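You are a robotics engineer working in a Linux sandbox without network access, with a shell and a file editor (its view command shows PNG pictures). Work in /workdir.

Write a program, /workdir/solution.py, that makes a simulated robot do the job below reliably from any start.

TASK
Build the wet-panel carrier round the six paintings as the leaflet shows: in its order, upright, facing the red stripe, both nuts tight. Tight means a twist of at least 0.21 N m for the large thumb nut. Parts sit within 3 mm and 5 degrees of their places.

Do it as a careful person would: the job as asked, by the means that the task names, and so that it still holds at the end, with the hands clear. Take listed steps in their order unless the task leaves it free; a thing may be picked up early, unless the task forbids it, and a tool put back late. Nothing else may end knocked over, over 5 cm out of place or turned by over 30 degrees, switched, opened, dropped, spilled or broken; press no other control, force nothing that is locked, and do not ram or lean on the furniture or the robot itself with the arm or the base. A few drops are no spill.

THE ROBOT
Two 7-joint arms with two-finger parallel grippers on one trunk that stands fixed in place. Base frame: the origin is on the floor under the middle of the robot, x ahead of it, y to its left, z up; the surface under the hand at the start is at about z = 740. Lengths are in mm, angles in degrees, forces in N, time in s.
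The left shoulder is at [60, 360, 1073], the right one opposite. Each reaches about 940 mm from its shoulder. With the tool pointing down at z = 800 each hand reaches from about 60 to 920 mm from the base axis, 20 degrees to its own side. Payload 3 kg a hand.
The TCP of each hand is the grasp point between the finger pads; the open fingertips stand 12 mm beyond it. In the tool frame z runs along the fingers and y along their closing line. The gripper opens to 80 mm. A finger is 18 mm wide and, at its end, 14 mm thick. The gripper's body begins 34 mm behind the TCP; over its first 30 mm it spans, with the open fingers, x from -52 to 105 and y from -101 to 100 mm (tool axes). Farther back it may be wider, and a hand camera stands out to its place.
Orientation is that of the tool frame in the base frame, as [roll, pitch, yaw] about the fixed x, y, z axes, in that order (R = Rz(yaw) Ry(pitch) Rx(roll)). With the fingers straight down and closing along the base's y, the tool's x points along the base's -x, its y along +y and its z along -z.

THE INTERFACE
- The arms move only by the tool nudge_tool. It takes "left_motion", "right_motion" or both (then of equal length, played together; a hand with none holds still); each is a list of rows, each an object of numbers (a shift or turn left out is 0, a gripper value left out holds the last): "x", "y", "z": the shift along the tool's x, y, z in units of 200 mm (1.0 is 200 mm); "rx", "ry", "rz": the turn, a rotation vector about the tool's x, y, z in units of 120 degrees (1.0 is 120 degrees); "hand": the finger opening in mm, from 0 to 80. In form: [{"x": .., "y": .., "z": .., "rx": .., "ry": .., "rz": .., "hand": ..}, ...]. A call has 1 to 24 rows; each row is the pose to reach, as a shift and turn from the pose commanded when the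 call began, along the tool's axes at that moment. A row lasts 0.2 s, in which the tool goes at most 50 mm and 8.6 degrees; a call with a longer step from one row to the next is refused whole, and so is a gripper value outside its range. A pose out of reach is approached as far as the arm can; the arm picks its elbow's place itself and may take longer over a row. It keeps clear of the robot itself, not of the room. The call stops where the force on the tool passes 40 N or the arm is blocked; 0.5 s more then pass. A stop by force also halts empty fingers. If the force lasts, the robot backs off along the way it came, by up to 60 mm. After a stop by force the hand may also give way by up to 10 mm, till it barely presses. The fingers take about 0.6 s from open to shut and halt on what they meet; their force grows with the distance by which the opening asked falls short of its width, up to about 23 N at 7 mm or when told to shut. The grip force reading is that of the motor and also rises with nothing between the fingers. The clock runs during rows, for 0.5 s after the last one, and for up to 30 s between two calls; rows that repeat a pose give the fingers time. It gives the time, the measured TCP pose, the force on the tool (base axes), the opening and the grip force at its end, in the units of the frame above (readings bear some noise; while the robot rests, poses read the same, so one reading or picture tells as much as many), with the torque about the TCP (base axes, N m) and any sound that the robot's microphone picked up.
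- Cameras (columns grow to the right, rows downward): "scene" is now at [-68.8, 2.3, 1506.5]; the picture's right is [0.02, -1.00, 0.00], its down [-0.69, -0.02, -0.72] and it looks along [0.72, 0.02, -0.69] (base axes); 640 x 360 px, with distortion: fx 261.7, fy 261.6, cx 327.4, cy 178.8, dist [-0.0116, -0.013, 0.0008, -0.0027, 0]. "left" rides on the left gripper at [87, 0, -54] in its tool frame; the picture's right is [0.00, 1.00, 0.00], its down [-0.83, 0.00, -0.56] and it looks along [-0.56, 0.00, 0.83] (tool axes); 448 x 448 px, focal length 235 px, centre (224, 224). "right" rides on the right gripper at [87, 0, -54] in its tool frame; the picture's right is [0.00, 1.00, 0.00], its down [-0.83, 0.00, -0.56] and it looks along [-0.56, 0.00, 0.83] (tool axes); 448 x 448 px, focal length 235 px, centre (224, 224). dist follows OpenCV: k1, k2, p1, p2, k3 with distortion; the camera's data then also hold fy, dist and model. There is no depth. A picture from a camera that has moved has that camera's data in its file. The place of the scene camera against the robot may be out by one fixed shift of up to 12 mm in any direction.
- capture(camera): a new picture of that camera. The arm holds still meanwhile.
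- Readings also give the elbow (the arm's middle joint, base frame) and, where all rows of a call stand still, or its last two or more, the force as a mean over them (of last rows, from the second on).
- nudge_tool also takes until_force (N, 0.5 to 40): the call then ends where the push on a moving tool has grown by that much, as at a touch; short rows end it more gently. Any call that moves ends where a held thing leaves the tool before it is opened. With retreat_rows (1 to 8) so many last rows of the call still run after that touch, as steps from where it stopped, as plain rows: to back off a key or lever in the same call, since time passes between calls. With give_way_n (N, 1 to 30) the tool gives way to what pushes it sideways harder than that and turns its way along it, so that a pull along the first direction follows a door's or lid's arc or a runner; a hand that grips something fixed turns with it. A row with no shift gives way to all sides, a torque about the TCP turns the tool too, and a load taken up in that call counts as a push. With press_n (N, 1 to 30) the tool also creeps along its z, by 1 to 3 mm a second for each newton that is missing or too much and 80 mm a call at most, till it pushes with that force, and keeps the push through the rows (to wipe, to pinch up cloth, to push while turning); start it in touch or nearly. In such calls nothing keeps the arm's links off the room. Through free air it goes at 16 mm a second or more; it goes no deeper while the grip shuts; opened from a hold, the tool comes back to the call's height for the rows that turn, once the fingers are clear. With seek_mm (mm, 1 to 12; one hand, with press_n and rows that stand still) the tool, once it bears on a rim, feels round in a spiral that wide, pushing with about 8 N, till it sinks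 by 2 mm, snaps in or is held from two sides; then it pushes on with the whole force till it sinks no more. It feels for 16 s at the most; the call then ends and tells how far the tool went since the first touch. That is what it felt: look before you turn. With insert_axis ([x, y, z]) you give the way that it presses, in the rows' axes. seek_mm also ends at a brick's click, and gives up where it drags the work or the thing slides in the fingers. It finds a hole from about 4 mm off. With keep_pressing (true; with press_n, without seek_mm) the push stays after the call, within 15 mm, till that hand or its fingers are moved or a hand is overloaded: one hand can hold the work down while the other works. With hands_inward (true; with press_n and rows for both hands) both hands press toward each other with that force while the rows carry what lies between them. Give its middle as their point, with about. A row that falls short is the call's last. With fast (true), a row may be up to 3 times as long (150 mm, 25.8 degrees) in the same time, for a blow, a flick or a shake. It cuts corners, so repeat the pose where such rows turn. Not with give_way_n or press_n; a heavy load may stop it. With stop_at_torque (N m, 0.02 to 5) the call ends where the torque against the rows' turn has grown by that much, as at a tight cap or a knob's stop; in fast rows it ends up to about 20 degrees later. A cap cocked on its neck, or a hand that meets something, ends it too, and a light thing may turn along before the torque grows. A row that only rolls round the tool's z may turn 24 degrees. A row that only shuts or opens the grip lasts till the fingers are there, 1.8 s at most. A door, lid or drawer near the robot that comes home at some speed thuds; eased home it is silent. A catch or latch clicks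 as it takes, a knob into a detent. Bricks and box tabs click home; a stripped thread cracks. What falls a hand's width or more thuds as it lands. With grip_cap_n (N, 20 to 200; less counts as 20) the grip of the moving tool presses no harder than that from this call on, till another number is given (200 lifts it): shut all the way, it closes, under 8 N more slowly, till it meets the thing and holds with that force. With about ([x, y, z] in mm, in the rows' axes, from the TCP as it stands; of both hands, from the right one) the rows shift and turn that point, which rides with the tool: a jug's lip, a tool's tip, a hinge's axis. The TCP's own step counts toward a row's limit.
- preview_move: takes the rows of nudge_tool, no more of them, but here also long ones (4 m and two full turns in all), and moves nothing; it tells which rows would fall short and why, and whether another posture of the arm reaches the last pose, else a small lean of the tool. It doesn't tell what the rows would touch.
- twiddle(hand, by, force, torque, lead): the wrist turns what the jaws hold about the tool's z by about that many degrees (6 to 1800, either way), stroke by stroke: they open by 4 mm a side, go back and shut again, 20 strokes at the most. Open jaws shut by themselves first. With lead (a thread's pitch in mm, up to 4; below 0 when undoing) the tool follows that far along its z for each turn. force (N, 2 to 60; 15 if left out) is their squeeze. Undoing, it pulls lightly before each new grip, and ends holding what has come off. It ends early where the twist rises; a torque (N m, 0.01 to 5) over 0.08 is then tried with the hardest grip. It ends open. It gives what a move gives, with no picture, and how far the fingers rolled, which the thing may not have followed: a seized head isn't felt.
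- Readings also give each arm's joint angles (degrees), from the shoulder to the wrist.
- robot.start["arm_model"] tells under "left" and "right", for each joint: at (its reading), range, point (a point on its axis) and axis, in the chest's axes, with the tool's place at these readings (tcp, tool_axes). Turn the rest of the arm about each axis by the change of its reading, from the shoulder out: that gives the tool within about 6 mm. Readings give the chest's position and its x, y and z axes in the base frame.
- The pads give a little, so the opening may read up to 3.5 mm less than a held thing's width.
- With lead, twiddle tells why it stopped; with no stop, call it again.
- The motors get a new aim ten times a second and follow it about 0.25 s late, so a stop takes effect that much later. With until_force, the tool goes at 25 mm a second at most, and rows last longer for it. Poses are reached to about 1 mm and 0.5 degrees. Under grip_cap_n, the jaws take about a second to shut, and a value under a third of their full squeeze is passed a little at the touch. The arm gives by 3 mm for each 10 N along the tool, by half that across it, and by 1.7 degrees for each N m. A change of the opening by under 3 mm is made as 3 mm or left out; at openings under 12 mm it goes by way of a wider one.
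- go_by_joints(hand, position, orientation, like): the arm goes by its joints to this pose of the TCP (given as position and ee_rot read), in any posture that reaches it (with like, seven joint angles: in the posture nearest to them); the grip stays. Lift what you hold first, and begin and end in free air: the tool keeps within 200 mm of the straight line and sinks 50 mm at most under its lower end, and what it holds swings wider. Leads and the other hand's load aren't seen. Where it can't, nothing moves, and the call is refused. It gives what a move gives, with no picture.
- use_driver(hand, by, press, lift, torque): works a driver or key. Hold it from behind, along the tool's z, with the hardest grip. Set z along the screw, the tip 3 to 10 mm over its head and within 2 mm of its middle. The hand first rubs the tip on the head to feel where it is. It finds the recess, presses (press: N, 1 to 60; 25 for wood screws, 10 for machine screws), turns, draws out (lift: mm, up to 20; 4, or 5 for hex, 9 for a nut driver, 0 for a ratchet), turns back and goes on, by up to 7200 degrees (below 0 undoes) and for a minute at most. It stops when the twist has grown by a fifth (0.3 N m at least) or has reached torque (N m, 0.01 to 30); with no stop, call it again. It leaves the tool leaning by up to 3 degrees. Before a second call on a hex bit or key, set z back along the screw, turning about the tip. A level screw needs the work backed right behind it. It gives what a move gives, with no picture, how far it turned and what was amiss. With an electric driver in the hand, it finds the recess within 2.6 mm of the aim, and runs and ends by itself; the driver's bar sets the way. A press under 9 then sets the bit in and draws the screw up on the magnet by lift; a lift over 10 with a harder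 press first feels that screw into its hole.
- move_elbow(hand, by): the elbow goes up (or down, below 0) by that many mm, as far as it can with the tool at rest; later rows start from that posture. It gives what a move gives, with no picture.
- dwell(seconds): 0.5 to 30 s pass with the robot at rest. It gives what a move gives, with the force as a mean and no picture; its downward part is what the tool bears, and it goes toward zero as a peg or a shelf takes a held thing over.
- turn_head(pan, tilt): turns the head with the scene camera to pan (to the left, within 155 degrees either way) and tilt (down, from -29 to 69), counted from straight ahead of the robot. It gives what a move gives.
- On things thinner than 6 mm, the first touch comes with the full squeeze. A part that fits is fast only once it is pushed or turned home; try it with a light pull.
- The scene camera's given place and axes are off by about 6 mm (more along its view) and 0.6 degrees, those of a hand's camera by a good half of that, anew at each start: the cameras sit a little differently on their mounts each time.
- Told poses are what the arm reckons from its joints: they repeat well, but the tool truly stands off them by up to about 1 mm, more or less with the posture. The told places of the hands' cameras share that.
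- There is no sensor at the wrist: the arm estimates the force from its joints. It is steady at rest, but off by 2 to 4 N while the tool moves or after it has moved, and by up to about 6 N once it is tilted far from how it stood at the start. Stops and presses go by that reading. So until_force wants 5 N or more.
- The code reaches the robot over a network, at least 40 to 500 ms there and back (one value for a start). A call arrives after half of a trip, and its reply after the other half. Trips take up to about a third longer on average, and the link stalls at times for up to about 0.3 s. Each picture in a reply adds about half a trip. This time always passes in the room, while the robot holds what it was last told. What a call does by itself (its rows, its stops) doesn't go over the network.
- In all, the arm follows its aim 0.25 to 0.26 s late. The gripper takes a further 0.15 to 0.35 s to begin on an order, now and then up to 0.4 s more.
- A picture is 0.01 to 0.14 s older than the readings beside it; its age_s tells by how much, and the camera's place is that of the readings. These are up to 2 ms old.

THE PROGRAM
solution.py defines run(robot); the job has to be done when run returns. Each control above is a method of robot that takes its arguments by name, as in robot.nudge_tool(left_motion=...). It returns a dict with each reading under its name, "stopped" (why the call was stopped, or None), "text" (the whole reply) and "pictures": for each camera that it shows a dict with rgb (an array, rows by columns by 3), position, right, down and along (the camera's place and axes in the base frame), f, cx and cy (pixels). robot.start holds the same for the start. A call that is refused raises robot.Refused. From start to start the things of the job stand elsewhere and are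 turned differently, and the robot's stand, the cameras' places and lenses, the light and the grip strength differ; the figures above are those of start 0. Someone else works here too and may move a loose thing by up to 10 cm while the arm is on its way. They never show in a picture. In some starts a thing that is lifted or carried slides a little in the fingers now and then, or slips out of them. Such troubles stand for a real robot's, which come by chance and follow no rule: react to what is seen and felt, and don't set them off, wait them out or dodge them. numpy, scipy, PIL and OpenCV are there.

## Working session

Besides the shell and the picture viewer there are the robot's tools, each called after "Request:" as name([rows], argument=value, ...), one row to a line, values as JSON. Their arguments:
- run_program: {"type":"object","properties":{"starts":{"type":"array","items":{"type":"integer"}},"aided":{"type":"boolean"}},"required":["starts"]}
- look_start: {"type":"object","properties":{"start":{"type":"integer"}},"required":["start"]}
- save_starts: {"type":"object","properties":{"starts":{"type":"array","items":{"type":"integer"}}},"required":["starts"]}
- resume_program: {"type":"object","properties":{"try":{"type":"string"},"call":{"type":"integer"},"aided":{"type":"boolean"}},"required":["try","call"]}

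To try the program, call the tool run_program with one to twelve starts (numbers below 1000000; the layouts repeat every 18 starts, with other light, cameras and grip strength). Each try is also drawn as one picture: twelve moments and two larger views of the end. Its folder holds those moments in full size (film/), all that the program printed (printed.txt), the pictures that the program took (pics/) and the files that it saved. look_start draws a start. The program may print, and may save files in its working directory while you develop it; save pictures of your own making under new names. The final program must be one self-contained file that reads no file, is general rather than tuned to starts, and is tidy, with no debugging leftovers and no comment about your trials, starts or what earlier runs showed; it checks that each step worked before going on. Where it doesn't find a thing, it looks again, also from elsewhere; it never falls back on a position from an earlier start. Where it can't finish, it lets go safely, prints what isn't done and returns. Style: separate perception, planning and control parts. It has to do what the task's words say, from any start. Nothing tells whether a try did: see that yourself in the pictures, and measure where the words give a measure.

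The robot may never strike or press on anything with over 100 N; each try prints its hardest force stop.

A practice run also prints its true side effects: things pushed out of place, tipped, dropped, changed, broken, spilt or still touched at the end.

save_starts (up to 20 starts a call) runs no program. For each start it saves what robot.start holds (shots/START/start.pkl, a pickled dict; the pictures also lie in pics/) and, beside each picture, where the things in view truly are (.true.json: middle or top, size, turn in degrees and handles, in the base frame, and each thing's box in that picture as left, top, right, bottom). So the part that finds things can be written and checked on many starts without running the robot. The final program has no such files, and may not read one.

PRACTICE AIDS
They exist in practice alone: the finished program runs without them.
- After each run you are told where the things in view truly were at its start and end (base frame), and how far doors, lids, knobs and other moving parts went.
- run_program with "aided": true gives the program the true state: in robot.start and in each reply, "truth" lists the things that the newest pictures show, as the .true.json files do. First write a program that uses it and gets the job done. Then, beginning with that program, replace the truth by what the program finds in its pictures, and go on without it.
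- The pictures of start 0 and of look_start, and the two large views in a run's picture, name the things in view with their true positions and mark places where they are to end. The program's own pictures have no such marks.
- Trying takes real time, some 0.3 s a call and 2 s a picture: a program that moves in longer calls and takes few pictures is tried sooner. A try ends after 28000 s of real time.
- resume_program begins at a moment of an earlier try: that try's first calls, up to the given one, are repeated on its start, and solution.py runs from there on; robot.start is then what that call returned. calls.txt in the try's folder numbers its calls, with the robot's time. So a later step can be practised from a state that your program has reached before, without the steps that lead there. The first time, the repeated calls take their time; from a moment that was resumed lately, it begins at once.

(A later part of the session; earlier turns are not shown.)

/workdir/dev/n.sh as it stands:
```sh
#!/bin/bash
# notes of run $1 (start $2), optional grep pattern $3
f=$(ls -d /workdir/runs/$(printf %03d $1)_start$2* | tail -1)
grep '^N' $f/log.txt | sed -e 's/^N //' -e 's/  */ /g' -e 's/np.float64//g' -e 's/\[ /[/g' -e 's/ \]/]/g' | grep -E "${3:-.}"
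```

```bash
cd /workdir; cat src/h_job.py
```

```text
# =====================================================================================
# The job
# =====================================================================================

class Job:
    """Works through the leaflet. After trouble it puts back what it holds and tries again, if need be after a new look round."""

    ATTEMPTS, TRIES_OF_A_STEP = 25, 6

    def __init__(self, robot):
        self.arms = Arms(robot)
        self.bench = Bench(self.arms)
        self.homes, self.tight, self.prepared = {}, set(), False
        self.origin = self.gripped = None

    @property
    def parts(self):
        return self.bench.parts

    def run(self):
        for hand in HANDS:
            self.arms.move(hand, raised(self.arms.tools[hand], max(1080 - self.arms.tools[hand][2, 3], 0)), PARK[hand])
        failures, failed_looks, unsure = Counter(), 0, True
        for _ in range(self.ATTEMPTS):
            try:
                if unsure:
                    failed_looks += 1
                    self.bench.survey()
                    failed_looks = 0
                self.recover()
                self.prepare()
                self.assemble()
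                self.fasten()
                break
            except (Trouble, self.arms.robot.Refused) as trouble:
                print("Trouble:", trouble)
                note("trouble", trouble)  #dbg
                self.withdraw()
                step = sum(part.base.kind == "floor" for part in self.parts)
                failures[step] += 1
                unsure = isinstance(trouble, Missing) or self.bench.lost or failed_looks > 0 or failures[step] % 2 == 0
                if failed_looks > 1 or failures[step] == self.TRIES_OF_A_STEP:
                    break
        for hand in HANDS:
            self.bench.park(hand)

    def undone(self):
        if not self.parts:
            return ["all steps"]
        return [left[0].name for left, _ in open_steps(self.parts)] + ["tightening the nuts"] * (len(self.tight) < 2)

    # ---- taking and letting go

    def reach(self, hand, pose, gap=None):
        self.bench.park(other(hand))
        self.arms.travel(self.bench.room(hand), pose, gap)

    def close_on(self, hand, part, grip, kind):
        """Comes over a part, looks, and shuts the fingers on it. grip is the tool's pose in the part's frame."""
        arms, handling = self.arms, HANDLING[kind]
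        if tilt_of(part.world()) > 12:
            raise Missing(f"the {part.name} lies askew")
        self.reach(hand, backed(part.world() @ grip), handling.opening)
        self.bench.check_loose(self.bench.sight(hand, part))
        goal = upright(part.world()) @ grip
        if self.bench.room(hand, part).spare(goal, handling.opening) < 0:
            raise Trouble(f"there is no room to take the {part.name}")
        for pose, force in ((goal @ frame(z=-25), 14.0), (goal, 9.0)):
            if arms.feel(hand, pose, force) and np.linalg.norm(arms.tools[hand][:3, 3] - pose[:3, 3]) > 2:
                raise Missing(f"the fingers met something at the {part.name}")
        arms.grip(hand, 0)
        if not self.holds(hand, handling.width):
            raise Missing(f"the fingers missed the {part.name}")
        if kind in LONG:
            self.bench.check_along(hand, part)
        part.pose = upright(part.pose)

    def holds(self, hand, width):
        return max(width - 4, 1.2) < self.arms.gaps[hand] < width + 3

    def take(self, choice):
        hand, part, arms = choice.hand, choice.part, self.arms
        self.close_on(hand, part, choice.grip.pose, part.kind)
        self.origin = (part.parent, part.pose)
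        self.hold(hand, part, choice.grip.pose)
        stuck = arms.feel(hand, raised(arms.aims[hand], HANDLING[part.kind].lift), 14.0)
        self.refit(hand, part)
        if stuck:
            raise Trouble(f"the {part.name} doesn't come free")
        slide = to_twist(part.pose @ choice.grip.pose)
        if part.kind in SMALL and (slide[2] > 4 or abs(slide[4]) > 7):
            raise Trouble(f"the {part.name} has slid toward the fingertips")

    def hold(self, hand, part, grip):
        part.parent, part.pose = hand, inverse(grip)
        self.gripped = part.pose

    def refit(self, hand, part, base=None, slides=None):
        """Looks at the held part and, if given, at what lies under it. Returns the views."""
        if not self.holds(hand, HANDLING[part.kind].width):
            raise Trouble(f"the {part.name} has slipped out")
        views = self.bench.fit_held(hand, part, self.gripped, slides)
        self.gripped = part.pose
        if base is self.bench.floor:
            self.bench.check_floor(views)
        if base is not None:
            self.bench.fit_over(views, part, base)
        return views

    def let_go(self, hand, part, parent, pose):
        """Opens the fingers on a part that now belongs at a pose on its parent, and draws the hand out."""
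        arms = self.arms
        arms.grip(hand, HANDLING[part.kind].release)
        part.parent, part.pose = parent, pose
        if parent is self.bench.floor:
            arms.move(hand, raised(arms.aims[hand], max(TABLE + 175 - arms.aims[hand][2, 3], 40)), step=15.0)
        else:
            self.back_off(hand)

    def back_off(self, hand):
        start = self.arms.aims[hand]
        self.arms.move(hand, start @ frame(z=-25), backed(start), step=15.0)

    def over(self, part, base, pose, height, aside=(0, 0)):
        """The tool's pose that holds a part at a height over a pose on a base, or on the table if the base is None."""
        return (base.world() if base else np.eye(4)) @ frame(*aside, height) @ pose @ inverse(part.pose)

    def height_over(self, part, base, pose):
        return (self.arms.tools[part.parent] - self.over(part, base, pose, 0))[2, 3]

    def lower_onto(self, hand, part, base, pose, height, tolerance):
        """Lowers a part from a height to a pose on a base, with a fresh look and a slightly different aim at each try."""
        arms, foot = self.arms, (0, 0, part.shape.bounds[0][2])
        for aside in ((0, 0), (0, 0), (0.7, 0.7), (-0.7, -0.7), (0.7, -0.7), (-0.7, 0.7)):
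            arms.move(hand, self.over(part, base, pose, height + 3), step=10.0)
            self.refit(hand, part, base)
            if base is self.bench.floor and self.bench.room(hand, part).spare(self.over(part, base, pose, 0)) < 0:
                raise Trouble(f"the {part.name} has turned too far in the fingers")
            arms.settle(hand, self.over(part, base, pose, height, aside), apply(part.pose, foot), tolerance, 5)
            arms.press_down(hand, self.height_over(part, base, pose) + 0.5, 7.0, 2.0)
            self.refit(hand, part, base)
            left = part.world(arms.tools)[2, 3] - (base.world() @ pose if base else pose)[2, 3]
            note("lowered", part, left, tilt_of(part.world(arms.tools)))  #dbg
            if left < 2.5 and tilt_of(part.world(arms.tools)) < 2.5:
                return
            arms.move(hand, raised(arms.aims[hand], height + 6 - left), step=5.0)
        raise Trouble(f"the {part.name} doesn't go in")

    def set_down(self, hand, part, base, pose):
        """Puts the held part on the table, or back in its holder."""
        height = HANDLING[part.kind].lift - 3
        self.reach(hand, self.over(part, base, pose, height + 15))
        self.refit(hand, part, base)
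        self.lower_onto(hand, part, base, pose, height, 0.4 if base else 2.0)
        self.let_go(hand, part, base, pose)

    def withdraw(self):
        """After trouble: frees the hands, puts back what they hold and lifts them clear."""
        arms = self.arms
        for hand in HANDS:
            for part in [part for part in self.parts if part.parent == hand]:
                if self.holds(hand, HANDLING[part.kind].width) and tilt_of(self.origin[1]) < 3:
                    try:
                        self.lift_clear(hand)
                        self.set_down(hand, part, *self.origin)
                    except (Trouble, arms.robot.Refused) as trouble:
                        print("Trouble:", trouble)
                if part.held:
                    if arms.gaps[hand] > 1.2:
                        arms.feel(hand, raised(arms.aims[hand], TABLE - arms.aims[hand][2, 3]), 8.0)
                    self.bench.lost[part] = part.world(arms.tools)
                    part.parent, part.pose = self.origin
            arms.grip(hand, min(arms.gaps[hand] + 10, 80))
            if tilt_of(arms.aims[hand] @ DOWN) > 25:
                arms.feel(hand, arms.aims[hand] @ frame(z=-45), 20.0, 8.0)
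            self.lift_clear(hand, 1000 * bool(self.bench.lost))

    def lift_clear(self, hand, least=0):
        """Raises a hand straight up till it and its load are clear of everything, and to a least height."""
        room, start = self.bench.room(hand), self.arms.aims[hand]
        height = next((height for height in range(0, 200, 10) if room.spare(raised(start, height)) > 15), 200)
        if height or start[2, 3] < least:
            self.arms.feel(hand, raised(start, max(height, least - start[2, 3])), 20.0, 8.0)

    # ---- setting up what has fallen

    def recover(self):
        for part in [part for part in self.parts if astray(self.parts, part)]:
            for _ in range(14):
                self.bench.inspect(part)
                if not astray(self.parts, part):
                    break
                plan = Rescue(self.parts, part, self.bench.area, self.bench.front, self.arms.linkages).plan()
                note("rescue", part, plan, self)  #dbg
                if isinstance(plan, Carry):
                    self.carry(part, plan)
                elif isinstance(plan, Push):
                    self.slide(part, plan)
                elif isinstance(plan, Chore):
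                    self.put_aside(*plan)
                else:
                    raise Trouble(f"the {part.name} lies where it can't be had")
            else:
                raise Trouble(f"the {part.name} can't be set upright")

    def slide(self, part, push):
        """Slides a lying slab along with the fingertips on its face."""
        arms, hand, start = self.arms, push.hand, push.poses[0]
        top = apply(part.pose, box_corners(np.array(part.shape.bounds)))[:, 2].max()
        self.reach(hand, raised(start, top + 32 - start[2, 3]), push.gap)
        arms.feel(hand, raised(start, -3), 6.0, 2.0)
        for before, pose in zip([start] + push.poses, push.poses):
            if not arms.follow(hand, [raised(pose, arms.aims[hand][2, 3] - pose[2, 3])], step=5.0, turn=3.0, press_n=9.0):
                break
            part.pose = pose @ inverse(before) @ part.pose
        arms.move(hand, raised(arms.aims[hand], 45), step=15.0)

    def carry(self, part, plan):
        """Takes a slab that lies about and sets it down on the table."""
        arms, hand, tool = self.arms, plan.hand, part.pose @ plan.grip
        self.reach(hand, tool @ frame(z=-50), plan.width + PINCH_PLAY)
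        if arms.feel(hand, tool, 9.0, 3.0) and np.linalg.norm(arms.tools[hand][:3, 3] - tool[:3, 3]) > 3:
            raise Missing(f"the fingers met something at the {part.name}")
        arms.grip(hand, 0)
        if not self.holds(hand, plan.width):
            raise Missing(f"the fingers missed the {part.name}")
        self.origin = None, plan.spot
        self.hold(hand, part, plan.grip)
        self.lift_clear(hand)
        self.reach(hand, raised(plan.spot, 70) @ plan.grip)
        if not self.holds(hand, plan.width):
            raise Trouble(f"the {part.name} has slipped out")
        arms.press_down(hand, 73, 6.0, 3.0)
        arms.grip(hand, plan.width + PINCH_PLAY)
        part.parent, part.pose = self.origin
        arms.move(hand, arms.aims[hand] @ frame(z=-50), step=10.0)

    # ---- bringing things within reach

    def prepare(self):
        for rack in of_kind(self.parts, "rack"):
            self.homes.setdefault(rack, rack.pose)
        for _ in range(4):
            if self.prepared and feasible(self.parts) or next(open_steps(self.parts), None) is None:
                return
            chores = preparation(self.parts, self.bench.area)
            note("plan", chores)  #dbg
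            if chores is None:
                raise Trouble("no way is found to bring all parts within reach")
            for part, goal in chores:
                {"floor": self.drag_floor, "rack": self.drag_rack}.get(part.kind, self.put_aside)(part, goal)
            self.prepared = True

    def put_aside(self, part, spot):
        choice = choose(self.parts, part, [spot, spot @ frame(yaw=180)])
        if choice.hand is None:
            raise Trouble(f"the {part.name} can't be put aside")
        self.take(choice)
        self.set_down(choice.hand, part, None, choice.seat)
        self.bench.sight(choice.hand, part)

    def drag_floor(self, floor, site):
        """Draws the floor to its site by its rods, stroke by stroke."""
        arms = self.arms
        for _ in range(12):
            stroke = next_stroke(self.parts, floor.pose, site)
            if stroke is None or site_miss(floor.pose, site).max() < 7:
                return
            hand = stroke.hand
            self.close_on(hand, floor, stroke.grip, "floor")
            start = arms.aims[hand]
            arms.follow(hand, [raised(start, 1.5), frame(*stroke.shift) @ raised(start, 1.5)], step=5.0, until_force=20.0)
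            moved = (arms.tools[hand][:3, 3] - start[:3, 3]) * [1, 1, 0]
            floor.pose = drawn(floor.pose, stroke.side, moved)[-1]
            arms.move(hand, frame(*moved) @ start)
            arms.grip(hand, HANDLING["floor"].release)
            self.back_off(hand)
            self.bench.sight(hand, floor, 10.0, 5.0)

    def drag_rack(self, rack, goal):
        """Draws a rack along its length by one of its paintings."""
        arms = self.arms
        shift = rack.pose[:3, 1] * ((goal[:3, 3] - rack.pose[:3, 3]) @ rack.pose[:3, 1])
        choice = min((choose(self.parts, part, [frame(*shift) @ part.world()], moved=rack)
                      for part in of_kind(self.parts, "painting") if part.parent is rack), key=lambda choice: choice.cost)
        if choice.hand is None:
            raise Trouble("a rack can't be drawn nearer")
        hand = choice.hand
        self.close_on(hand, choice.part, choice.grip.pose, "painting")
        start = arms.aims[hand]
        arms.follow(hand, [frame(*shift) @ start], step=4.0, until_force=20.0)
        rack.pose = frame(*(arms.tools[hand][:3, 3] - start[:3, 3]) * [1, 1, 0]) @ rack.pose
        arms.grip(hand, HANDLING["painting"].opening)
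        self.back_off(hand)
        self.bench.sight(hand, choice.part, 9.0, 5.0)

    def return_rack(self, rack):
        """Pushes a rack back to where it stood, by its last painting."""
        home, left = self.homes[rack], [part for part in self.parts if part.parent is rack]
        if len(left) == 1 and abs((home[:3, 3] - rack.pose[:3, 3]) @ rack.pose[:3, 1]) > 15:
            way_back = Solids(footprints(self.parts, rack, [home]))
            if way_back.gap_to(Solids.of_parts([part for part in self.parts if not part.rides_on(rack)])) > 5:
                self.drag_rack(rack, home)

    # ---- the leaflet's steps

    def assemble(self):
        seating = {"wall": self.seat_wall, "guard": self.seat_panel, "painting": self.seat_panel,
                   "bar": self.seat_on_rods, "handle": self.seat_on_rods, "nut": self.start_nut}
        while True:
            left, places = next(open_steps(self.parts), ([], []))
            if not left:
                return
            if left[0].kind == "painting" and left[0].parent in self.homes:
                self.return_rack(left[0].parent)
            choice = next_choice(self.parts, left, places)
            note("choice", choice, self)  #dbg
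            if choice.hand is None:
                raise Trouble(f"the {choice.part.name} is out of reach")
            (self.take_guard if choice.part.kind == "guard" else self.take)(choice)
            seating[choice.part.kind](choice.hand, choice.part, choice.seat)

    def confirm(self, hand, part, seat):
        """Checks that a part that was let go sits on its seat. If that doesn't show, it is pressed home and felt."""
        arms, floor = self.arms, self.bench.floor
        miss = self.bench.seat_miss(hand, part, seat)
        note("confirm", part, miss, self)  #dbg
        if miss < 2.2:
            return
        top = HANDLE_HEIGHT - 2 if part.kind == "handle" else part.shape.bounds[1][2]
        aside = 30 * np.sign(apply(inverse(floor.pose @ seat), arms.tools[hand][:3, 3])[1]) * (part.kind == "wall")
        goal = tool_pose(*apply(floor.pose @ seat, (0, aside, top + 12)), yaw_of(arms.tools[hand] @ DOWN))
        above = raised(goal, max(arms.aims[hand][2, 3] - goal[2, 3], 45))
        arms.move(hand, above, gap=0)
        arms.press_down(hand, above[2, 3] - goal[2, 3] + 1, 9.0, 3.0)
        proud = arms.tools[hand][2, 3] - goal[2, 3]
        note("pressed", part, proud)  #dbg
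        arms.move(hand, above, step=15.0)
        if proud > 2.5:
            self.bench.lost[part] = part.world()
            raise Trouble(f"the {part.name} isn't down on its seat")

    def seat_wall(self, hand, wall, seat):
        floor = self.bench.floor
        self.reach(hand, self.over(wall, floor, seat, 40))
        self.refit(hand, wall, floor)
        self.lower_onto(hand, wall, floor, seat, TENON + 2, 0.5)
        self.let_go(hand, wall, floor, seat)
        self.confirm(hand, wall, seat)

    def take_guard(self, choice):
        """In its rack a guard can be had only by a corner. It is stood on the table and taken again by its middle."""
        arms, hand, guard, middle = self.arms, choice.hand, choice.part, middle_grip(choice.grip)
        if choice.grip is middle:
            return self.take(choice)
        spot = perch(self.parts, self.bench.area, choice)
        note("perch", spot[:2, 3], yaw_of(spot))  #dbg
        if spot is None:
            raise Trouble("there is no room to stand the guard")
        self.take(choice)
        self.reach(hand, raised(spot, 25) @ choice.grip.pose)
        self.bench.check_loose(self.refit(hand, guard))
        arms.press_down(hand, 26, 6.0, 2.0)
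        arms.grip(hand, 13)
        guard.parent, guard.pose = self.origin = None, spot
        arms.move(hand, spot @ middle.pose, step=12.0, turn=4.0)
        arms.grip(hand, 0)
        self.hold(hand, guard, middle.pose)
        arms.move(hand, raised(arms.aims[hand], 15), step=10.0)
        self.refit(hand, guard, slides=[STILL, SHIFTED])

    def seat_panel(self, hand, panel, seat):
        floor = self.bench.floor
        self.reach(hand, self.over(panel, floor, seat, WALL_HEIGHT + 35, (0, -9 * np.sign(seat[1, 3]))))
        for _ in range(5):
            self.refit(hand, panel, floor)
            self.level(hand, panel, seat)
            if self.dip(hand, panel, seat):
                self.slide_down(hand, panel, seat)
                self.let_go(hand, panel, floor, seat)
                return self.confirm(hand, panel, seat)
            self.arms.move(hand, raised(self.arms.aims[hand], 45), step=6.0)
        raise Trouble(f"the {panel.name} doesn't enter its grooves")

    def level(self, hand, panel, seat):
        """Rests a panel on the walls' tops beside its grooves. That sets it level and tells how low it hangs in the fingers."""
        arms = self.arms
        rest = self.bench.mouth(seat) @ frame(y=-9 * np.sign(seat[1, 3] * seat[0, 0]))
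        arms.move(hand, raised(rest, 30) @ inverse(panel.pose), step=10.0)
        arms.press_down(hand, 42, 6.0, 2.0)
        pose = panel.world(arms.tools)
        note("level", panel, pose[2, 3] - rest[2, 3], self)  #dbg
        self.gripped = panel.pose = inverse(arms.tools[hand]) @ raised(pose, rest[2, 3] - pose[2, 3])
        arms.move(hand, raised(arms.aims[hand], 7), step=7.0)

    def dip(self, hand, panel, seat):
        """Dips a panel into its grooves, the corner under the camera first. True if it went in."""
        arms, bench = self.arms, self.bench
        near = np.sign(apply(inverse(panel.pose), CAMERA_MOUNT[:3, 3])[0])

        def goal(height, shift=0.0, tilt=0.0):
            corner = frame(near * (75 + shift), 0, height, pitch=near * tilt)
            return bench.mouth(seat) @ corner @ frame(-near * 75) @ inverse(panel.pose)

        arms.move(hand, goal(6, -2.3, 3.5), step=12.0)
        self.refit(hand, panel, bench.floor, [STILL])
        corner = apply(panel.pose, (near * 75, 0, 0))
        arms.settle(hand, goal(2.5, -2.3, 3.5), corner, 0.35, 5)
        depth = 20 if panel.kind == "guard" else 9
        free = not arms.feel(hand, raised(arms.aims[hand], -8), 7.0, 1.5)
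        free = free and arms.follow(hand, [goal(-5.5, 1.2, 3.5), goal(-5.5, 1.2), goal(-depth)], step=1.5, turn=0.7, until_force=7.0)
        self.refit(hand, panel, bench.floor)
        pushed = apply(panel.pose, (near * 75, 0, 0)) - corner
        note("dipped", panel, free, pushed)  #dbg
        return free and abs(pushed[0]) < 1.4 and abs(pushed[2]) < 3.5

    def slide_down(self, hand, panel, seat):
        """Lowers a panel in its grooves as far as the fingers fit."""
        arms, room = self.arms, self.bench.room(hand, panel)
        top = self.bench.mouth(seat) @ inverse(panel.pose)
        depth = next((depth for depth in range(int(WALL_HEIGHT), 50, -1)
                      if room.spare(raised(top, -depth), HANDLING[panel.kind].release) > 2.5), 50)
        for _ in range(3):
            if not arms.feel(hand, raised(top, -depth), 8.0):
                break
        note("slid", panel, depth, self.height_over(panel, self.bench.floor, seat))  #dbg
        if arms.tools[hand][2, 3] > top[2, 3] - depth + 5:
            raise Trouble(f"the {panel.name} sticks in its grooves")

    def seat_on_rods(self, hand, part, seat):
        floor, above = self.bench.floor, ROD_TOP - seat[2, 3]
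        beside = [self.over(part, floor, seat, above + 20, (0, aside)) for aside in (45, -45)]
        self.reach(hand, max(beside, key=lambda pose: reach_left(hand, pose)))
        self.refit(hand, part, floor)
        self.lower_onto(hand, part, floor, seat, above + (2.5 if part.kind == "handle" else 1.0), 0.4)
        self.let_go(hand, part, floor, seat)
        self.confirm(hand, part, seat)

    def start_nut(self, hand, nut, seat):
        """Sets a nut on its rod, down to where the thread takes it."""
        arms, floor = self.arms, self.bench.floor
        start = raised(seat, THREAD_START - NUT_SEAT)
        above = ROD_TOP - THREAD_START
        self.reach(hand, self.over(nut, floor, start, above + 25))
        for _ in range(3):
            arms.move(hand, self.over(nut, floor, start, above + 14), step=10.0)
            self.refit(hand, nut, floor)
            arms.settle(hand, self.over(nut, floor, start, above + 2.5), apply(nut.pose, (0, 0, 0)), 0.35, 5)
            arms.press_down(hand, self.height_over(nut, floor, start) + 0.5, 6.0, 1.5)
            if self.height_over(nut, floor, start) > 3:
                arms.seek(hand)
            note("nut", self.height_over(nut, floor, start))  #dbg
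            if self.height_over(nut, floor, start) < 3:
                return self.let_go(hand, nut, floor, start)
            arms.move(hand, raised(arms.aims[hand], 8), step=5.0)
        raise Trouble("a nut doesn't go on its rod")

    def fasten(self):
        """Runs both nuts down before either is tightened, so that the bar comes down level."""
        nuts = of_kind(self.parts, "nut")
        for nut in nuts + nuts[:1]:
            self.run_down(nut, NUT_SEAT + (2.2 if nut is nuts[0] and nut.pose[2, 3] > NUT_SEAT + 4 else 1.2))
        for nut in nuts + nuts[:1]:
            self.tighten(nut)

    def come_to(self, nut, height):
        """Brings the open hand round a nut, with its TCP at a height over the nut's foot.

        Returns the hand, and its pose as a function of a turn about the rod.
        """
        arms, bench = self.arms, self.bench
        side = np.sign(nut.pose[0, 3])
        _, hand, yaw = turning_choice(self.parts, side)
        if np.linalg.norm((arms.tools[hand] - nut.world())[:2, 3]) > 10:
            self.reach(hand, bench.floor.pose @ tool_pose(side * ROD_X, 0, NUT_SEAT + 60, yaw), 40)
        arms.move(hand, bench.floor.pose @ tool_pose(side * ROD_X, 0, NUT_SEAT + 45, yaw), step=15.0, gap=40)
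        bench.fit_nut(hand, nut)

        def pose(turn):
            return bench.floor.pose @ tool_pose(side * ROD_X, 0, nut.pose[2, 3] + height, yaw + turn)

        arms.move(hand, pose(0), step=10.0)
        return hand, pose

    def run_down(self, nut, height):
        for _ in range(6):
            before = nut.pose[2, 3]
            if before < height + 0.3:
                return
            hand, _ = self.come_to(nut, 20)
            stopped = self.arms.twiddle(hand, float(np.clip((nut.pose[2, 3] - height) * 360, 90, 900)))
            self.arms.move(hand, raised(self.arms.aims[hand], 22), step=15.0)
            self.bench.fit_nut(hand, nut)
            if nut.pose[2, 3] < NUT_SEAT + 2.5 and (stopped or before - nut.pose[2, 3] < 0.3):
                return
        raise Trouble("a nut doesn't run down")

    def tighten(self, nut):
        """Turns a nut with the hardest grip till it stands and the pads ride over its knurls, which makes the opening waver."""
        arms, slips = self.arms, 0
        hand, pose = self.come_to(nut, 15)
        for stroke in range(16):
            if stroke % 4 == 3:
                hand, pose = self.come_to(nut, 15)
            arms.move(hand, pose(SWING), turn=8.0)
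            gaps = [arms.grip(hand, 0)]
            for turn in (24, 15, 4, -5, -17, -25, -36, -SWING):
                arms.follow(hand, [pose(turn)], turn=4.0)
                gaps.append(arms.gaps[hand])
            note("stroke", gaps, arms.reply[hand + "_moment"], nut, self)  #dbg
            arms.grip(hand, 38)
            changes = np.diff(gaps)
            slips += min(changes[changes > 0].sum(), -changes[changes < 0].sum()) > 0.35
            if slips >= (2 if nut in self.tight else 3):
                arms.move(hand, pose(0), raised(pose(0), 45), turn=8.0)
                self.tight.add(nut)
                return
        raise Trouble("a nut doesn't get tight")


def run(robot):
    job = Job(robot)
    try:
        job.run()
    except (Trouble, robot.Refused) as trouble:
        print("Trouble:", trouble)
    undone = job.undone()
    print("Not done: " + ", ".join(undone) if undone else "The carrier is built and both nuts are tight.")
```

```bash
cd /workdir; for s in 151 154; do echo == $s; dev/n.sh 55 $s "fallen|rescue|trouble|dropped" | cut -c1-230; done
```

```text
== 151
dropped purple painting
!!!! trouble let fall ['assemble', 'seat_panel', 'reach', 'travel']
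fallen purple painting True views 12 None [790. -183. 761.] tilt 90 [(98, 0.93), (98, 0.93)] [array([0.07, -0.35, 0.32, 0.02])] T d[-0.8 1.5 0.5] yaw -0.0 tilt 90
fallen purple painting True views 4 None [789. -183. 762.] tilt 90 [(173, 0.94), (173, 0.94)] [array([0.02, -0.38, 0.39, 0.02])] T d[-0.2 1.2 0.] yaw -0.2 tilt 90
== rescue call 391 Push ('right', 14, array([790., -378., 762.]), (0.0))
!!!! trouble the right hand fell short ['recover', 'slide', 'move']
fallen purple painting True views 12 None [786. -361. 742.] tilt 90 [(125, 0.96), (125, 0.96)] [array([0.02, -0.37, 0.39, 0.02])] T d[-1.5 2.1 -0.] yaw -0.4 tilt 90
fallen purple painting True views 4 None [785. -360. 742.] tilt 90 [(137, 0.94), (136, 0.94)] [array([0.02, 0.4 , -0.39, 0.02])] T d[-0.6 1.4 -0.] yaw -0.4 tilt 90
== rescue call 481 Push ('right', 14, array([697., -465., 742.]), (0.0))
!!!! trouble the right hand fell short ['recover', 'slide', 'move']
fallen purple painting True views 4 None [696. -465. 742.] tilt 90 [(128, 0.92), (128, 0.92)] [array([0.02, 0.36, -0.36, 0.02])] T d[-0.4 0.9 -0.] yaw 0.3 tilt 90
== rescue call 516 Push ('right', 14, array([517., -480., 742.]), (0.0))
fallen purple painting True views 4 None [517. -479. 742.] tilt 90 [(128, 0.91), (128, 0.91)] [array([0.02, 0.35, -0.39, 0.02])] T d[-1.1 1.1 -0.] yaw -0.6 tilt 90
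== rescue call 549 Push ('right', 4, array([473., -479., 742.]), (0.0))
fallen purple painting True views 4 None [473. -479. 742.] tilt 90 [(93, 0.8), (92, 0.8)] [array([0.02, -0.54, 0.57, 0.02])] T d[-1. 1.6 -0.] yaw -0.4 tilt 90
== rescue call 572 Carry ('right', '(502.91 -416.86 815.00 | yaw 0.00 p -90.00 r 120.00)')
fallen purple painting False views 4 None [528. -460. 815.] tilt 90 [(-69, 1.0), (-70, 0.0)] [] T d[193.1 275.2 -20.] yaw -30.0 tilt 0
!!!! trouble the purple painting isn't where it was ['recover', 'inspect']
fallen purple painting False views 12 None [528. -460. 815.] tilt 90 [(-46, 0.57), (-48, 0.57)] [] T d[193.1 275.2 -20.] yaw -30.0 tilt 0
fallen purple painting False views 24 None [528. -460. 815.] tilt 90 [(-50, 0.91), (-55, 0.61)] [] T d[193.1 275.2 -20.] yaw -30.0 tilt 0
!!!! trouble can't make out the purple painting ['survey']
fallen purple painting False views 12 None [528. -460. 815.] tilt 90 [(-53, 0.77), (-53, 0.77)] [] T d[193.1 275.2 -20.] yaw -30.0 tilt 0
fallen purple painting False views 24 None [528. -460. 815.] tilt 90 [(-48, 0.67), (-50, 0.92)] [] T d[193.1 275.2 -20.] yaw -30.0 tilt 0
!!!! trouble can't make out the purple painting ['survey']
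== 154
dropped purple painting
!!!! trouble let fall ['assemble', 'seat_panel', 'reach', 'travel']
fallen purple painting True views 12 None [695. -87. 806.] tilt 37 [(69, 0.56), (68, 0.59)] [array([0.13, -0.06, -0.03, 0.02])] T d[-0.2 8.6 -8.8] yaw 0.4 tilt 39
fallen purple painting True views 4 None [694. -78. 798.] tilt 39 [(116, 0.8), (116, 0.8)] [array([0.14, -0.06, -0.06, 0.02])] T d[1.2 0.1 -0.8] yaw 0.5 tilt 39
== rescue call 389 Push ('right', 14, array([715., -257., 798.]), (-0.0))
!!!! trouble the right hand fell short ['recover', 'slide', 'move']
fallen purple painting True views 12 None [599. -200. 756.] tilt 97 [(79, 0.91), (76, 0.92)] [array([0.06, -0.04, -0.05, 0.08])] T d[1.6 -0.4 -0.5] yaw -0.4 tilt 97
fallen purple painting True views 24 None [600. -200. 757.] tilt 97 [(147, 0.92), (147, 0.92)] [array([0.02, -0.06, -0.06, 0.14])] T d[1.3 -0.4 -1.] yaw -0.5 tilt 97
!!!! trouble can't make out the rack ['survey']
fallen purple painting True views 12 None [599. -200. 756.] tilt 97 [(81, 0.91), (81, 0.92)] [array([0.02, -0.06, -0.06, 0.14])] T d[1.6 -0.5 -0.5] yaw -0.4 tilt 97
fallen purple painting True views 24 None [600. -200. 757.] tilt 97 [(142, 0.92), (142, 0.92)] [array([0.02, -0.06, -0.06, 0.14])] T d[1.5 -0.4 -0.7] yaw -0.5 tilt 97
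!!!! trouble can't make out the rack ['survey']
```

```bash
cd /workdir; cat src/f_control.py src/g_bench.py
```

```text
# =====================================================================================
# Control
# =====================================================================================

class Trouble(Exception):
    """A step didn't go as planned."""


class Missing(Trouble):
    """A thing isn't where it was last seen."""


class Arms:
    """Moves the two hands and keeps their latest readings."""

    ROWS = 22

    def __init__(self, robot):
        self.robot = robot
        self.cameras = {name: Camera(name) for name in HANDS}
        chest = np.eye(4)
        chest[:3, :3], chest[:3, 3] = np.transpose(robot.start["chest axes"]), robot.start["chest position"]
        self.linkages = {hand: Linkage(robot.start["arm_model"][hand], chest) for hand in HANDS}
        self.aims = {}
        self._read(robot.start)

    def _read(self, reply):
        self.reply, self.stopped = reply, bool(reply.get("stopped"))
        self.tools = {hand: frame(*reply[hand + "_position"], *reply[hand + "_ee_rot"][::-1]) for hand in HANDS}
        self.gaps = {hand: reply[hand + "_finger_gap"] for hand in HANDS}
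        self.angles = {hand: np.array(reply[hand + "_joint angles"], float) for hand in HANDS}
        for hand, tool in self.tools.items():
            miss = to_twist(inverse(self.aims.get(hand, tool)) @ tool)
            if hand not in self.aims or np.linalg.norm(miss[:3]) > 3 or np.linalg.norm(miss[3:]) > 1:
                self.aims[hand] = tool

    def _nudge(self, hand, poses, gap=None, **options):
        rows = []
        for pose in poses:
            values = to_twist(inverse(self.aims[hand]) @ pose) / [200, 200, 200, 120, 120, 120]
            rows.append(dict(zip(("x", "y", "z", "rx", "ry", "rz"), map(float, values))))
            if gap is not None:
                rows[-1]["hand"] = float(gap)
        reply = self.robot.nudge_tool(**{hand + "_motion": rows}, **options)
        start, self.aims[hand] = self.aims[hand], poses[-1]
        self._read(reply)
        if self.stopped or "press_n" in options:
            self.aims[hand] = self.tools[hand]
        if self.stopped and "until_force" in options:
            line = poses[-1][:3, 3] - start[:3, 3]
            share = (self.tools[hand][:3, 3] - start[:3, 3]) @ line / max(line @ line, 1e-6)
            self.aims[hand] = blend(hand, start, poses[-1], np.clip(share, 0, 1))

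    def follow(self, hand, poses, step=45.0, turn=7.5, gap=None, **options):
        """Takes the tool through the poses. False if a stop ended the move."""
        rows = way(hand, [self.aims[hand]] + list(poses), step, turn)
        for first in range(0, len(rows), self.ROWS):
            if first and self.aims[hand] is not rows[first - 1]:
                raise Trouble(f"the {hand} hand fell short")
            self._nudge(hand, rows[first:first + self.ROWS], gap, **options)
            if self.stopped:
                return False
        return True

    def move(self, hand, *poses, **options):
        """A move through free air, which has to arrive."""
        if not self.follow(hand, poses, **options):
            raise Trouble(f"the {hand} hand was stopped on its way")
        if np.linalg.norm(self.tools[hand][:3, 3] - poses[-1][:3, 3]) > 6:
            raise Trouble(f"the {hand} hand fell short")

    def swing(self, hand, pose, posture):
        """A move by the joints. False if the robot refuses it."""
        angles = Rotation.from_matrix(pose[:3, :3]).as_euler("xyz", degrees=True)
        try:
            reply = self.robot.go_by_joints(hand=hand, position=pose[:3, 3].tolist(), orientation=angles.tolist(),
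                                            like=posture.tolist())
        except self.robot.Refused:
            return False
        self.aims[hand] = pose
        self._read(reply)
        if self.stopped:
            raise Trouble(f"the {hand} hand was stopped on its way")
        return True

    def travel(self, room, goal, gap=None):
        """Takes a hand to a pose anywhere in its reach."""
        hand = room.hand
        if room.spare(goal, gap) < 0:
            raise Trouble(f"there is no room for the {hand} hand")
        if np.abs(to_twist(inverse(self.aims[hand]) @ goal) / [8, 8, 8, 1, 1, 1]).max() < 12:
            if room.clear(way(hand, [self.aims[hand], goal], 15.0, 10.0), min(room.spare(goal) - 2, 15)):
                return self.move(hand, goal, gap=gap)
        for first, last, posture in room.routes(self.aims[hand], goal, self.linkages[hand], self.angles[hand]):
            if np.abs(first - self.aims[hand]).max() > 2:
                self.move(hand, first)
            if posture is None:
                self.move(hand, last)
            if posture is None or self.swing(hand, last, posture):
                return self.move(hand, goal, gap=gap)
        raise Trouble(f"the {hand} hand has no clear way")

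    def feel(self, hand, pose, force=6.0, step=4.0):
        """Moves gently toward a pose. True if the tool met something first."""
        return not self.follow(hand, [pose], step=step, turn=2.0, until_force=force)

    def settle(self, hand, pose, point=(0, 0, 0), tolerance=0.25, tries=8):
        """Brings a point of the tool over its goal. The joints land in small steps, so the aim is varied till one fits."""
        aim = pose
        for attempt in range(tries):
            self.move(hand, raised(aim, 1.2 * (attempt % 2)), step=15.0, turn=3.0)
            miss = (apply(self.tools[hand], point) - apply(pose, point)) * [1, 1, 0]
            if np.linalg.norm(miss) < tolerance:
                break
            aim = frame(*(-0.6 * miss)) @ aim
        self.aims[hand] = self.tools[hand]

    def press_down(self, hand, depth, force=8.0, step=1.5):
        """Lowers the tool by a depth, and follows where a chamfer leads it aside. Returns the depth left to go."""
        bottom = self.tools[hand][2, 3] - depth
        for _ in range(5):
            before = self.tools[hand][2, 3]
            if not self.feel(hand, raised(self.aims[hand], bottom - self.aims[hand][2, 3]), force, step):
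                break
            if before - self.tools[hand][2, 3] < 0.7:
                break
            aside = (self.tools[hand][:3, 3] - self.aims[hand][:3, 3]) * [1, 1, 0]
            self.follow(hand, [frame(*aside) @ self.aims[hand]])
        return self.tools[hand][2, 3] - bottom

    def seek(self, hand):
        """Feels round for a hole while pressing lightly."""
        self._nudge(hand, [self.aims[hand]] * 3, press_n=6.0, seek_mm=5.0)

    def twiddle(self, hand, angle):
        """Screws what lies between the fingers down by an angle. True if the twist rose first."""
        self._read(self.robot.twiddle(hand=hand, by=angle, force=10.0, lead=1.0))
        self.aims[hand] = self.tools[hand]
        return self.stopped

    def grip(self, hand, gap):
        self._nudge(hand, [self.aims[hand]], gap)
        return self.gaps[hand]

    def rest(self, seconds=0.5):
        self._read(self.robot.dwell(seconds=seconds))

    def picture(self, name):
        self.rest()
        picture = self.robot.capture(camera=name)["pictures"][name]
        return View(self.cameras[name], picture, self.tools, self.gaps)


# =====================================================================================
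# Perception: keeping track while the hands work
# =====================================================================================

# A way in which a held part may have slid: how far down, how far round that to search, and how much better it has to
# fit to be believed. A panel is seen edge-on, so that its slides are easily mistaken.
Slide = namedtuple("Slide", "sunk spans doubt", defaults=(0, (0,) * 6, 0.0))
STILL, SHIFTED, TURNING = Slide(), Slide(0, (12, 0, 0, 0, 0, 0), 0.03), (9, 0, 9, 0, 12, 0)
SLIDES = {None: [STILL, *(Slide(sunk, doubt=0.04) for sunk in range(3, 22, 3)), Slide(0, TURNING, 0.12), Slide(10, TURNING, 0.12)],
          "guard": [STILL, Slide(0, TURNING, 0.35)],
          "painting": [STILL, *(Slide(sunk, doubt=0.15) for sunk in range(4, 29, 3)), Slide(0, TURNING, 0.25), Slide(12, TURNING, 0.25)]}
SLIDES["bar"] = SLIDES[None] + [SHIFTED]
SLIDES["handle"] = SLIDES["bar"] + [Slide(0, (2, 0, 0, 20, 0, 0), 0.08)]


class Bench:
    """What is known of the things on the table, and the looks that keep it true."""

    # Poses of the left hand to look over the table from: x, y, z, yaw and lean. The right hand's mirror them.
    TOURS = (((470, 480, 1080, 0, -15), (700, 540, 1080, -60, -15), (720, 270, 1080, -80, -15),
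              (470, 140, 1080, -20, -15), (640, 140, 1080, 70, -15), (600, 230, 1110, -15, 15)),
             ((560, 600, 1060, -45, -10), (760, 420, 1060, -130, -15), (560, 300, 1060, 0, -25),
              (660, 150, 1060, -40, -12), (480, 200, 1060, -75, -15), (620, 330, 1060, 90, -15)))
    TILES = list(itertools.product((500, 820), range(-560, 561, 280)))
    # How far the six values of a pose may be off: for a part in its holder, in the fingers, and on the floor.
    PLAY = {"wall": (0.3, 0.5, 0, 0, 0, 0.3), "guard": (3, 0.4, 0, 1.5, 0, 0.4), "painting": (3, 0.4, 0, 1.5, 0, 0.4)}
    HELD = {"wall": (2, 0.4, 2, 0.7, 2, 0.6), "guard": (0.15, 0.3, 0.2, 0.5, 0.2, 0.5), "painting": (1.2, 0.2, 1, 0.5, 0.8, 0.5),
            "bar": (1, 0.3, 1, 0.5, 1, 0.3), "handle": (1, 0.3, 1, 0.5, 1, 0.3), "nut": (0.3, 0.1, 0.5, 0.1, 1, 0)}
    SEATED_WALL = (0.4, 0.3, 0.1, 0.1, 0.3, 0.1)

    def __init__(self, arms):
        self.arms, self.parts, self.area, self.front = arms, [], None, None
        self.doubted, self.lost = set(), {}

    @property
    def floor(self):
        return floor_of(self.parts)

    def room(self, hand, *without):
        return Room(hand, [part for part in self.parts if part not in without], self.arms.tools, self.arms.gaps, self.front)

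    def park(self, hand):
        if np.abs(self.arms.tools[hand] - PARK[hand]).max() > 3:
            self.arms.travel(self.room(hand), PARK[hand])

    def tour(self, poses):
        views = []
        for hand in HANDS:
            self.park(other(hand))
            for x, y, z, yaw, lean in poses:
                self.arms.travel(self.room(hand), tool_pose(x, y * SIDE[hand], z, yaw * SIDE[hand], lean), 80)
                views.append(self.arms.picture(hand))
        return views

    def survey(self):
        """Looks over the whole table, and once more from elsewhere if something isn't found."""
        views = []
        for poses in self.TOURS:
            views += self.tour(poses)
            if self.parts:
                missing = [part.name for part in self.catch_up(views)]
            else:
                parts, missing = first_scene(views)
                if not missing:
                    self.parts, (self.area, self.front) = parts, table_area(views, parts)
            note("survey", missing, self)  #dbg
            if not missing:
                return
        raise Missing("can't make out the " + ", ".join(missing))

    def catch_up(self, views):
        """Fits the known things anew, and looks for those that have gone or fallen. Returns the ones not found."""
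        slabs = [part for part in of_kind(self.parts, *SLABS) if part in self.lost or part.parent is None]
        gone = follow_up(views, [part for part in self.parts if part not in slabs])
        for part in slabs + of_kind(gone, *SMALL):
            last = self.lost.get(part, part.world())
            spots = [last[:2, 3]] + sorted(map(np.array, self.TILES), key=lambda tile: np.linalg.norm(tile - last[:2, 3]))
            found = find_fallen(views, self.parts, part, last, spots, 230)
            note("fallen", part, found, views, self)  #dbg
            gone = [thing for thing in gone if thing is not part] + [part] * (not found)
        self.lost = {part: pose for part, pose in self.lost.items() if part in gone}
        return gone

    def inspect(self, part):
        """Looks closely, and from several sides, at a slab that lies about and at the things round it."""
        target, views = middle_of(part), []
        hand = min(HANDS, key=lambda hand: np.linalg.norm(target - shoulder(hand)))
        self.park(other(hand))
        for heading in np.multiply((-90, 0, 90, 180), -SIDE[hand]):
            for pose in itertools.islice(viewpoints(self.room(hand), target, heading), 1):
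                self.arms.travel(self.room(hand), pose, 80)
                views.append(self.arms.picture(hand))
        for base in bases_of(self.parts):
            if base is not part and np.linalg.norm(middle_of(base) - target) < 230:
                still_there(views, self.parts, base)
        found = len(views) > 1 and find_fallen(views, self.parts, part, part.pose, [target[:2]], 140)
        note("fallen", part, found, views, self)  #dbg
        if not found:
            raise Missing(f"the {part.name} isn't where it was")

    def sight(self, hand, part, shift=6.0, turn=3.0):
        """Fits a part from just above it. Trouble if it isn't where it was; less will do once a survey has borne it out."""
        views, base = [self.arms.picture(hand)], part.base
        before = base.pose, part.pose
        if part.kind in LONG:
            search_along(views, self.parts, part)
        else:
            search(views, self.parts, base, sliding(base, shift, turn), (1, 1, 1, 1, 1, 0.6))
        freedoms = {base: sliding(base)}
        if part is not base:
            search(views, self.parts, part, np.multiply(self.PLAY[part.kind], (2, 0, 0, 2.7, 0, 0)), (0.7, 1, 1, 0.4, 1, 1))
            freedoms[part] = self.PLAY[part.kind]
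        refine(views, self.parts, freedoms)
        note("sight", part, before, views, self)  #dbg
        if support(views, self.parts, part)[0] < (0.35 if part in self.doubted else 0.53 if part is base else 0.6):
            base.pose, part.pose = before
            self.doubted.add(part)
            self.lost[part] = part.world()
            raise Missing(f"the {part.name} isn't where it was")
        self.doubted.discard(part)
        return views

    def check_along(self, hand, part):
        """Trouble if a long part between the fingers has been moved along its length, which they can't feel."""
        pose = part.pose
        search_along([self.arms.picture(hand)], self.parts, part)
        shift, part.pose = np.linalg.norm((part.pose - pose)[:2, 3]), pose
        note("along", part, shift)  #dbg
        if shift > 7:
            raise Trouble(f"the {part.name} has been moved")

    def check_loose(self, views):
        """Trouble if a small part that the views should show well has gone."""
        for part in loose(self.parts):
            pose = part.pose
            if support(views, self.parts, part)[1] > 10:
                search(views, self.parts, part, sliding(part, 5, 2), (1, 1, 1, 1, 1, 1))
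                share, part.pose = support(views, self.parts, part)[0], pose
                note("loose", part, share)  #dbg
                if share < 0.2:
                    raise Missing(f"the {part.name} has been moved")

    def fit_held(self, hand, part, gripped, slides=None):
        """Fits a part in the fingers, where it was gripped or has slid to since. Returns the views."""
        views, answers = [self.arms.picture(hand)], []
        down, usual = -self.arms.tools[hand][2, :3], support(views, self.parts, part)[1]
        for sunk, spans, doubt in slides or SLIDES.get(part.kind, SLIDES[None]):
            part.pose = frame(*sunk * down) @ gripped
            for _ in range(2 * any(spans)):
                search(views, self.parts, part, spans, (1.5 if spans[2] else 0.4, 1, 1.5, 1, 0.8, 1))
            start = part.pose
            refine(views, self.parts, {part: self.HELD[part.kind]}, tolerances=(2.5, 1.5, 1.0))
            share, amount = support(views, self.parts, part)
            answers.append((share * amount / max(amount, 0.8 * usual, 1) - doubt, start, part.pose))
        share, part.pose, _ = max(answers, key=lambda answer: answer[0])
        note("held", part, gripped, answers, self)  #dbg
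        if share < 0.2:
            raise Trouble(f"the {part.name} doesn't show in the fingers")
        return views

    def fit_over(self, views, part, base):
        """Fits a held part together with the thing that it is to go on, so that the camera's errors cancel."""
        freedoms = {part: self.HELD[part.kind], base: sliding(base, 1.5, 0.7), views[0]: VIEW_SLACK}
        freedoms.update({wall: self.SEATED_WALL for wall in of_kind(self.parts, "wall") if wall.parent is base})
        before = part.pose, base.pose  #dbg
        refine(views, self.parts, freedoms, tolerances=(2.5, 1.5, 1.0, 0.7))
        note("over", part, base, before, views, self)  #dbg

    def check_floor(self, views, shift=5.0, turn=2.0):
        """Finds the floor in a hand's views. Trouble if it isn't near where it was."""
        floor, pose = self.floor, self.floor.pose
        search(views, self.parts, floor, sliding(floor, shift, turn), (0.8, 0.8, 1, 1, 1, 0.4))
        refine(views, self.parts, {floor: sliding(floor, 2, 1)})
        share = support(views, self.parts, *moving_parts(self.parts, [floor]))[0]
        note("floor", floor, pose, share)  #dbg
        if share < 0.35:
            floor.pose = pose
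            raise Missing("the floor isn't where it was")

    def seat_miss(self, hand, part, seat):
        """How far above its seat a part stands that has been let go, in mm at its higher end; infinite if not there."""
        views = [self.arms.picture(hand)]
        self.check_floor(views, 2.5, 1.0)
        answers = []
        for height in (0, 10, 30):
            part.pose = raised(seat, height)
            if height:
                search(views, self.parts, part, (1.2, 0, 10, 0, 4, 0), (0.6, 1, 1, 1, 1, 1))
            refine(views, self.parts, {part: (0.5, 0.4, 1.5, 0.3, 0.8, 0.3 * (part.kind != "nut"))}, tolerances=(1.5, 1.0))
            answers.append((support(views, self.parts, part)[0] - 0.1 * (height > 0), part.pose))
        share, pose = max(answers, key=lambda answer: answer[0])
        note("seat", part, seat, answers)  #dbg
        part.pose = seat
        ends = apply(pose, box_corners(np.array(part.shape.bounds) * [1, 1, 0]))
        return ends[:, 2].max() - seat[2, 3] if share > 0.3 else np.inf

    def fit_nut(self, hand, nut):
        """Finds the floor again, which turning drags a little, and how high a nut stands on its rod."""
        views = [self.arms.picture(hand)]
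        self.check_floor(views)
        search(views, self.parts, nut, (0, 0, 4, 0, 0, 0), (1, 1, 0.4, 1, 1, 1))
        refine(views, self.parts, {nut: (0, 0, 2, 0, 0, 0), self.floor: sliding(self.floor, 1, 0.5)})
        note("nutfit", nut, views, self)  #dbg
        if support(views, self.parts, nut)[0] < 0.3:
            raise Trouble("a nut isn't on its rod")

    def mouth(self, seat):
        """A panel's pose with its lower edge in the mouths of its grooves, as the two walls really stand."""
        walls = [wall for wall in of_kind(self.parts, "wall") if wall.parent is self.floor]
        ends = [apply(wall.pose, (8 - GROOVE_DEPTH, seat[1, 3] * np.sign(wall.pose[0, 0]), WALL_HEIGHT)) for wall in walls]
        line = (ends[1] - ends[0]) * np.sign((ends[1] - ends[0])[0] * seat[0, 0])
        return self.floor.pose @ frame(*np.mean(ends, 0), np.degrees(np.arctan2(line[1], line[0])))
```

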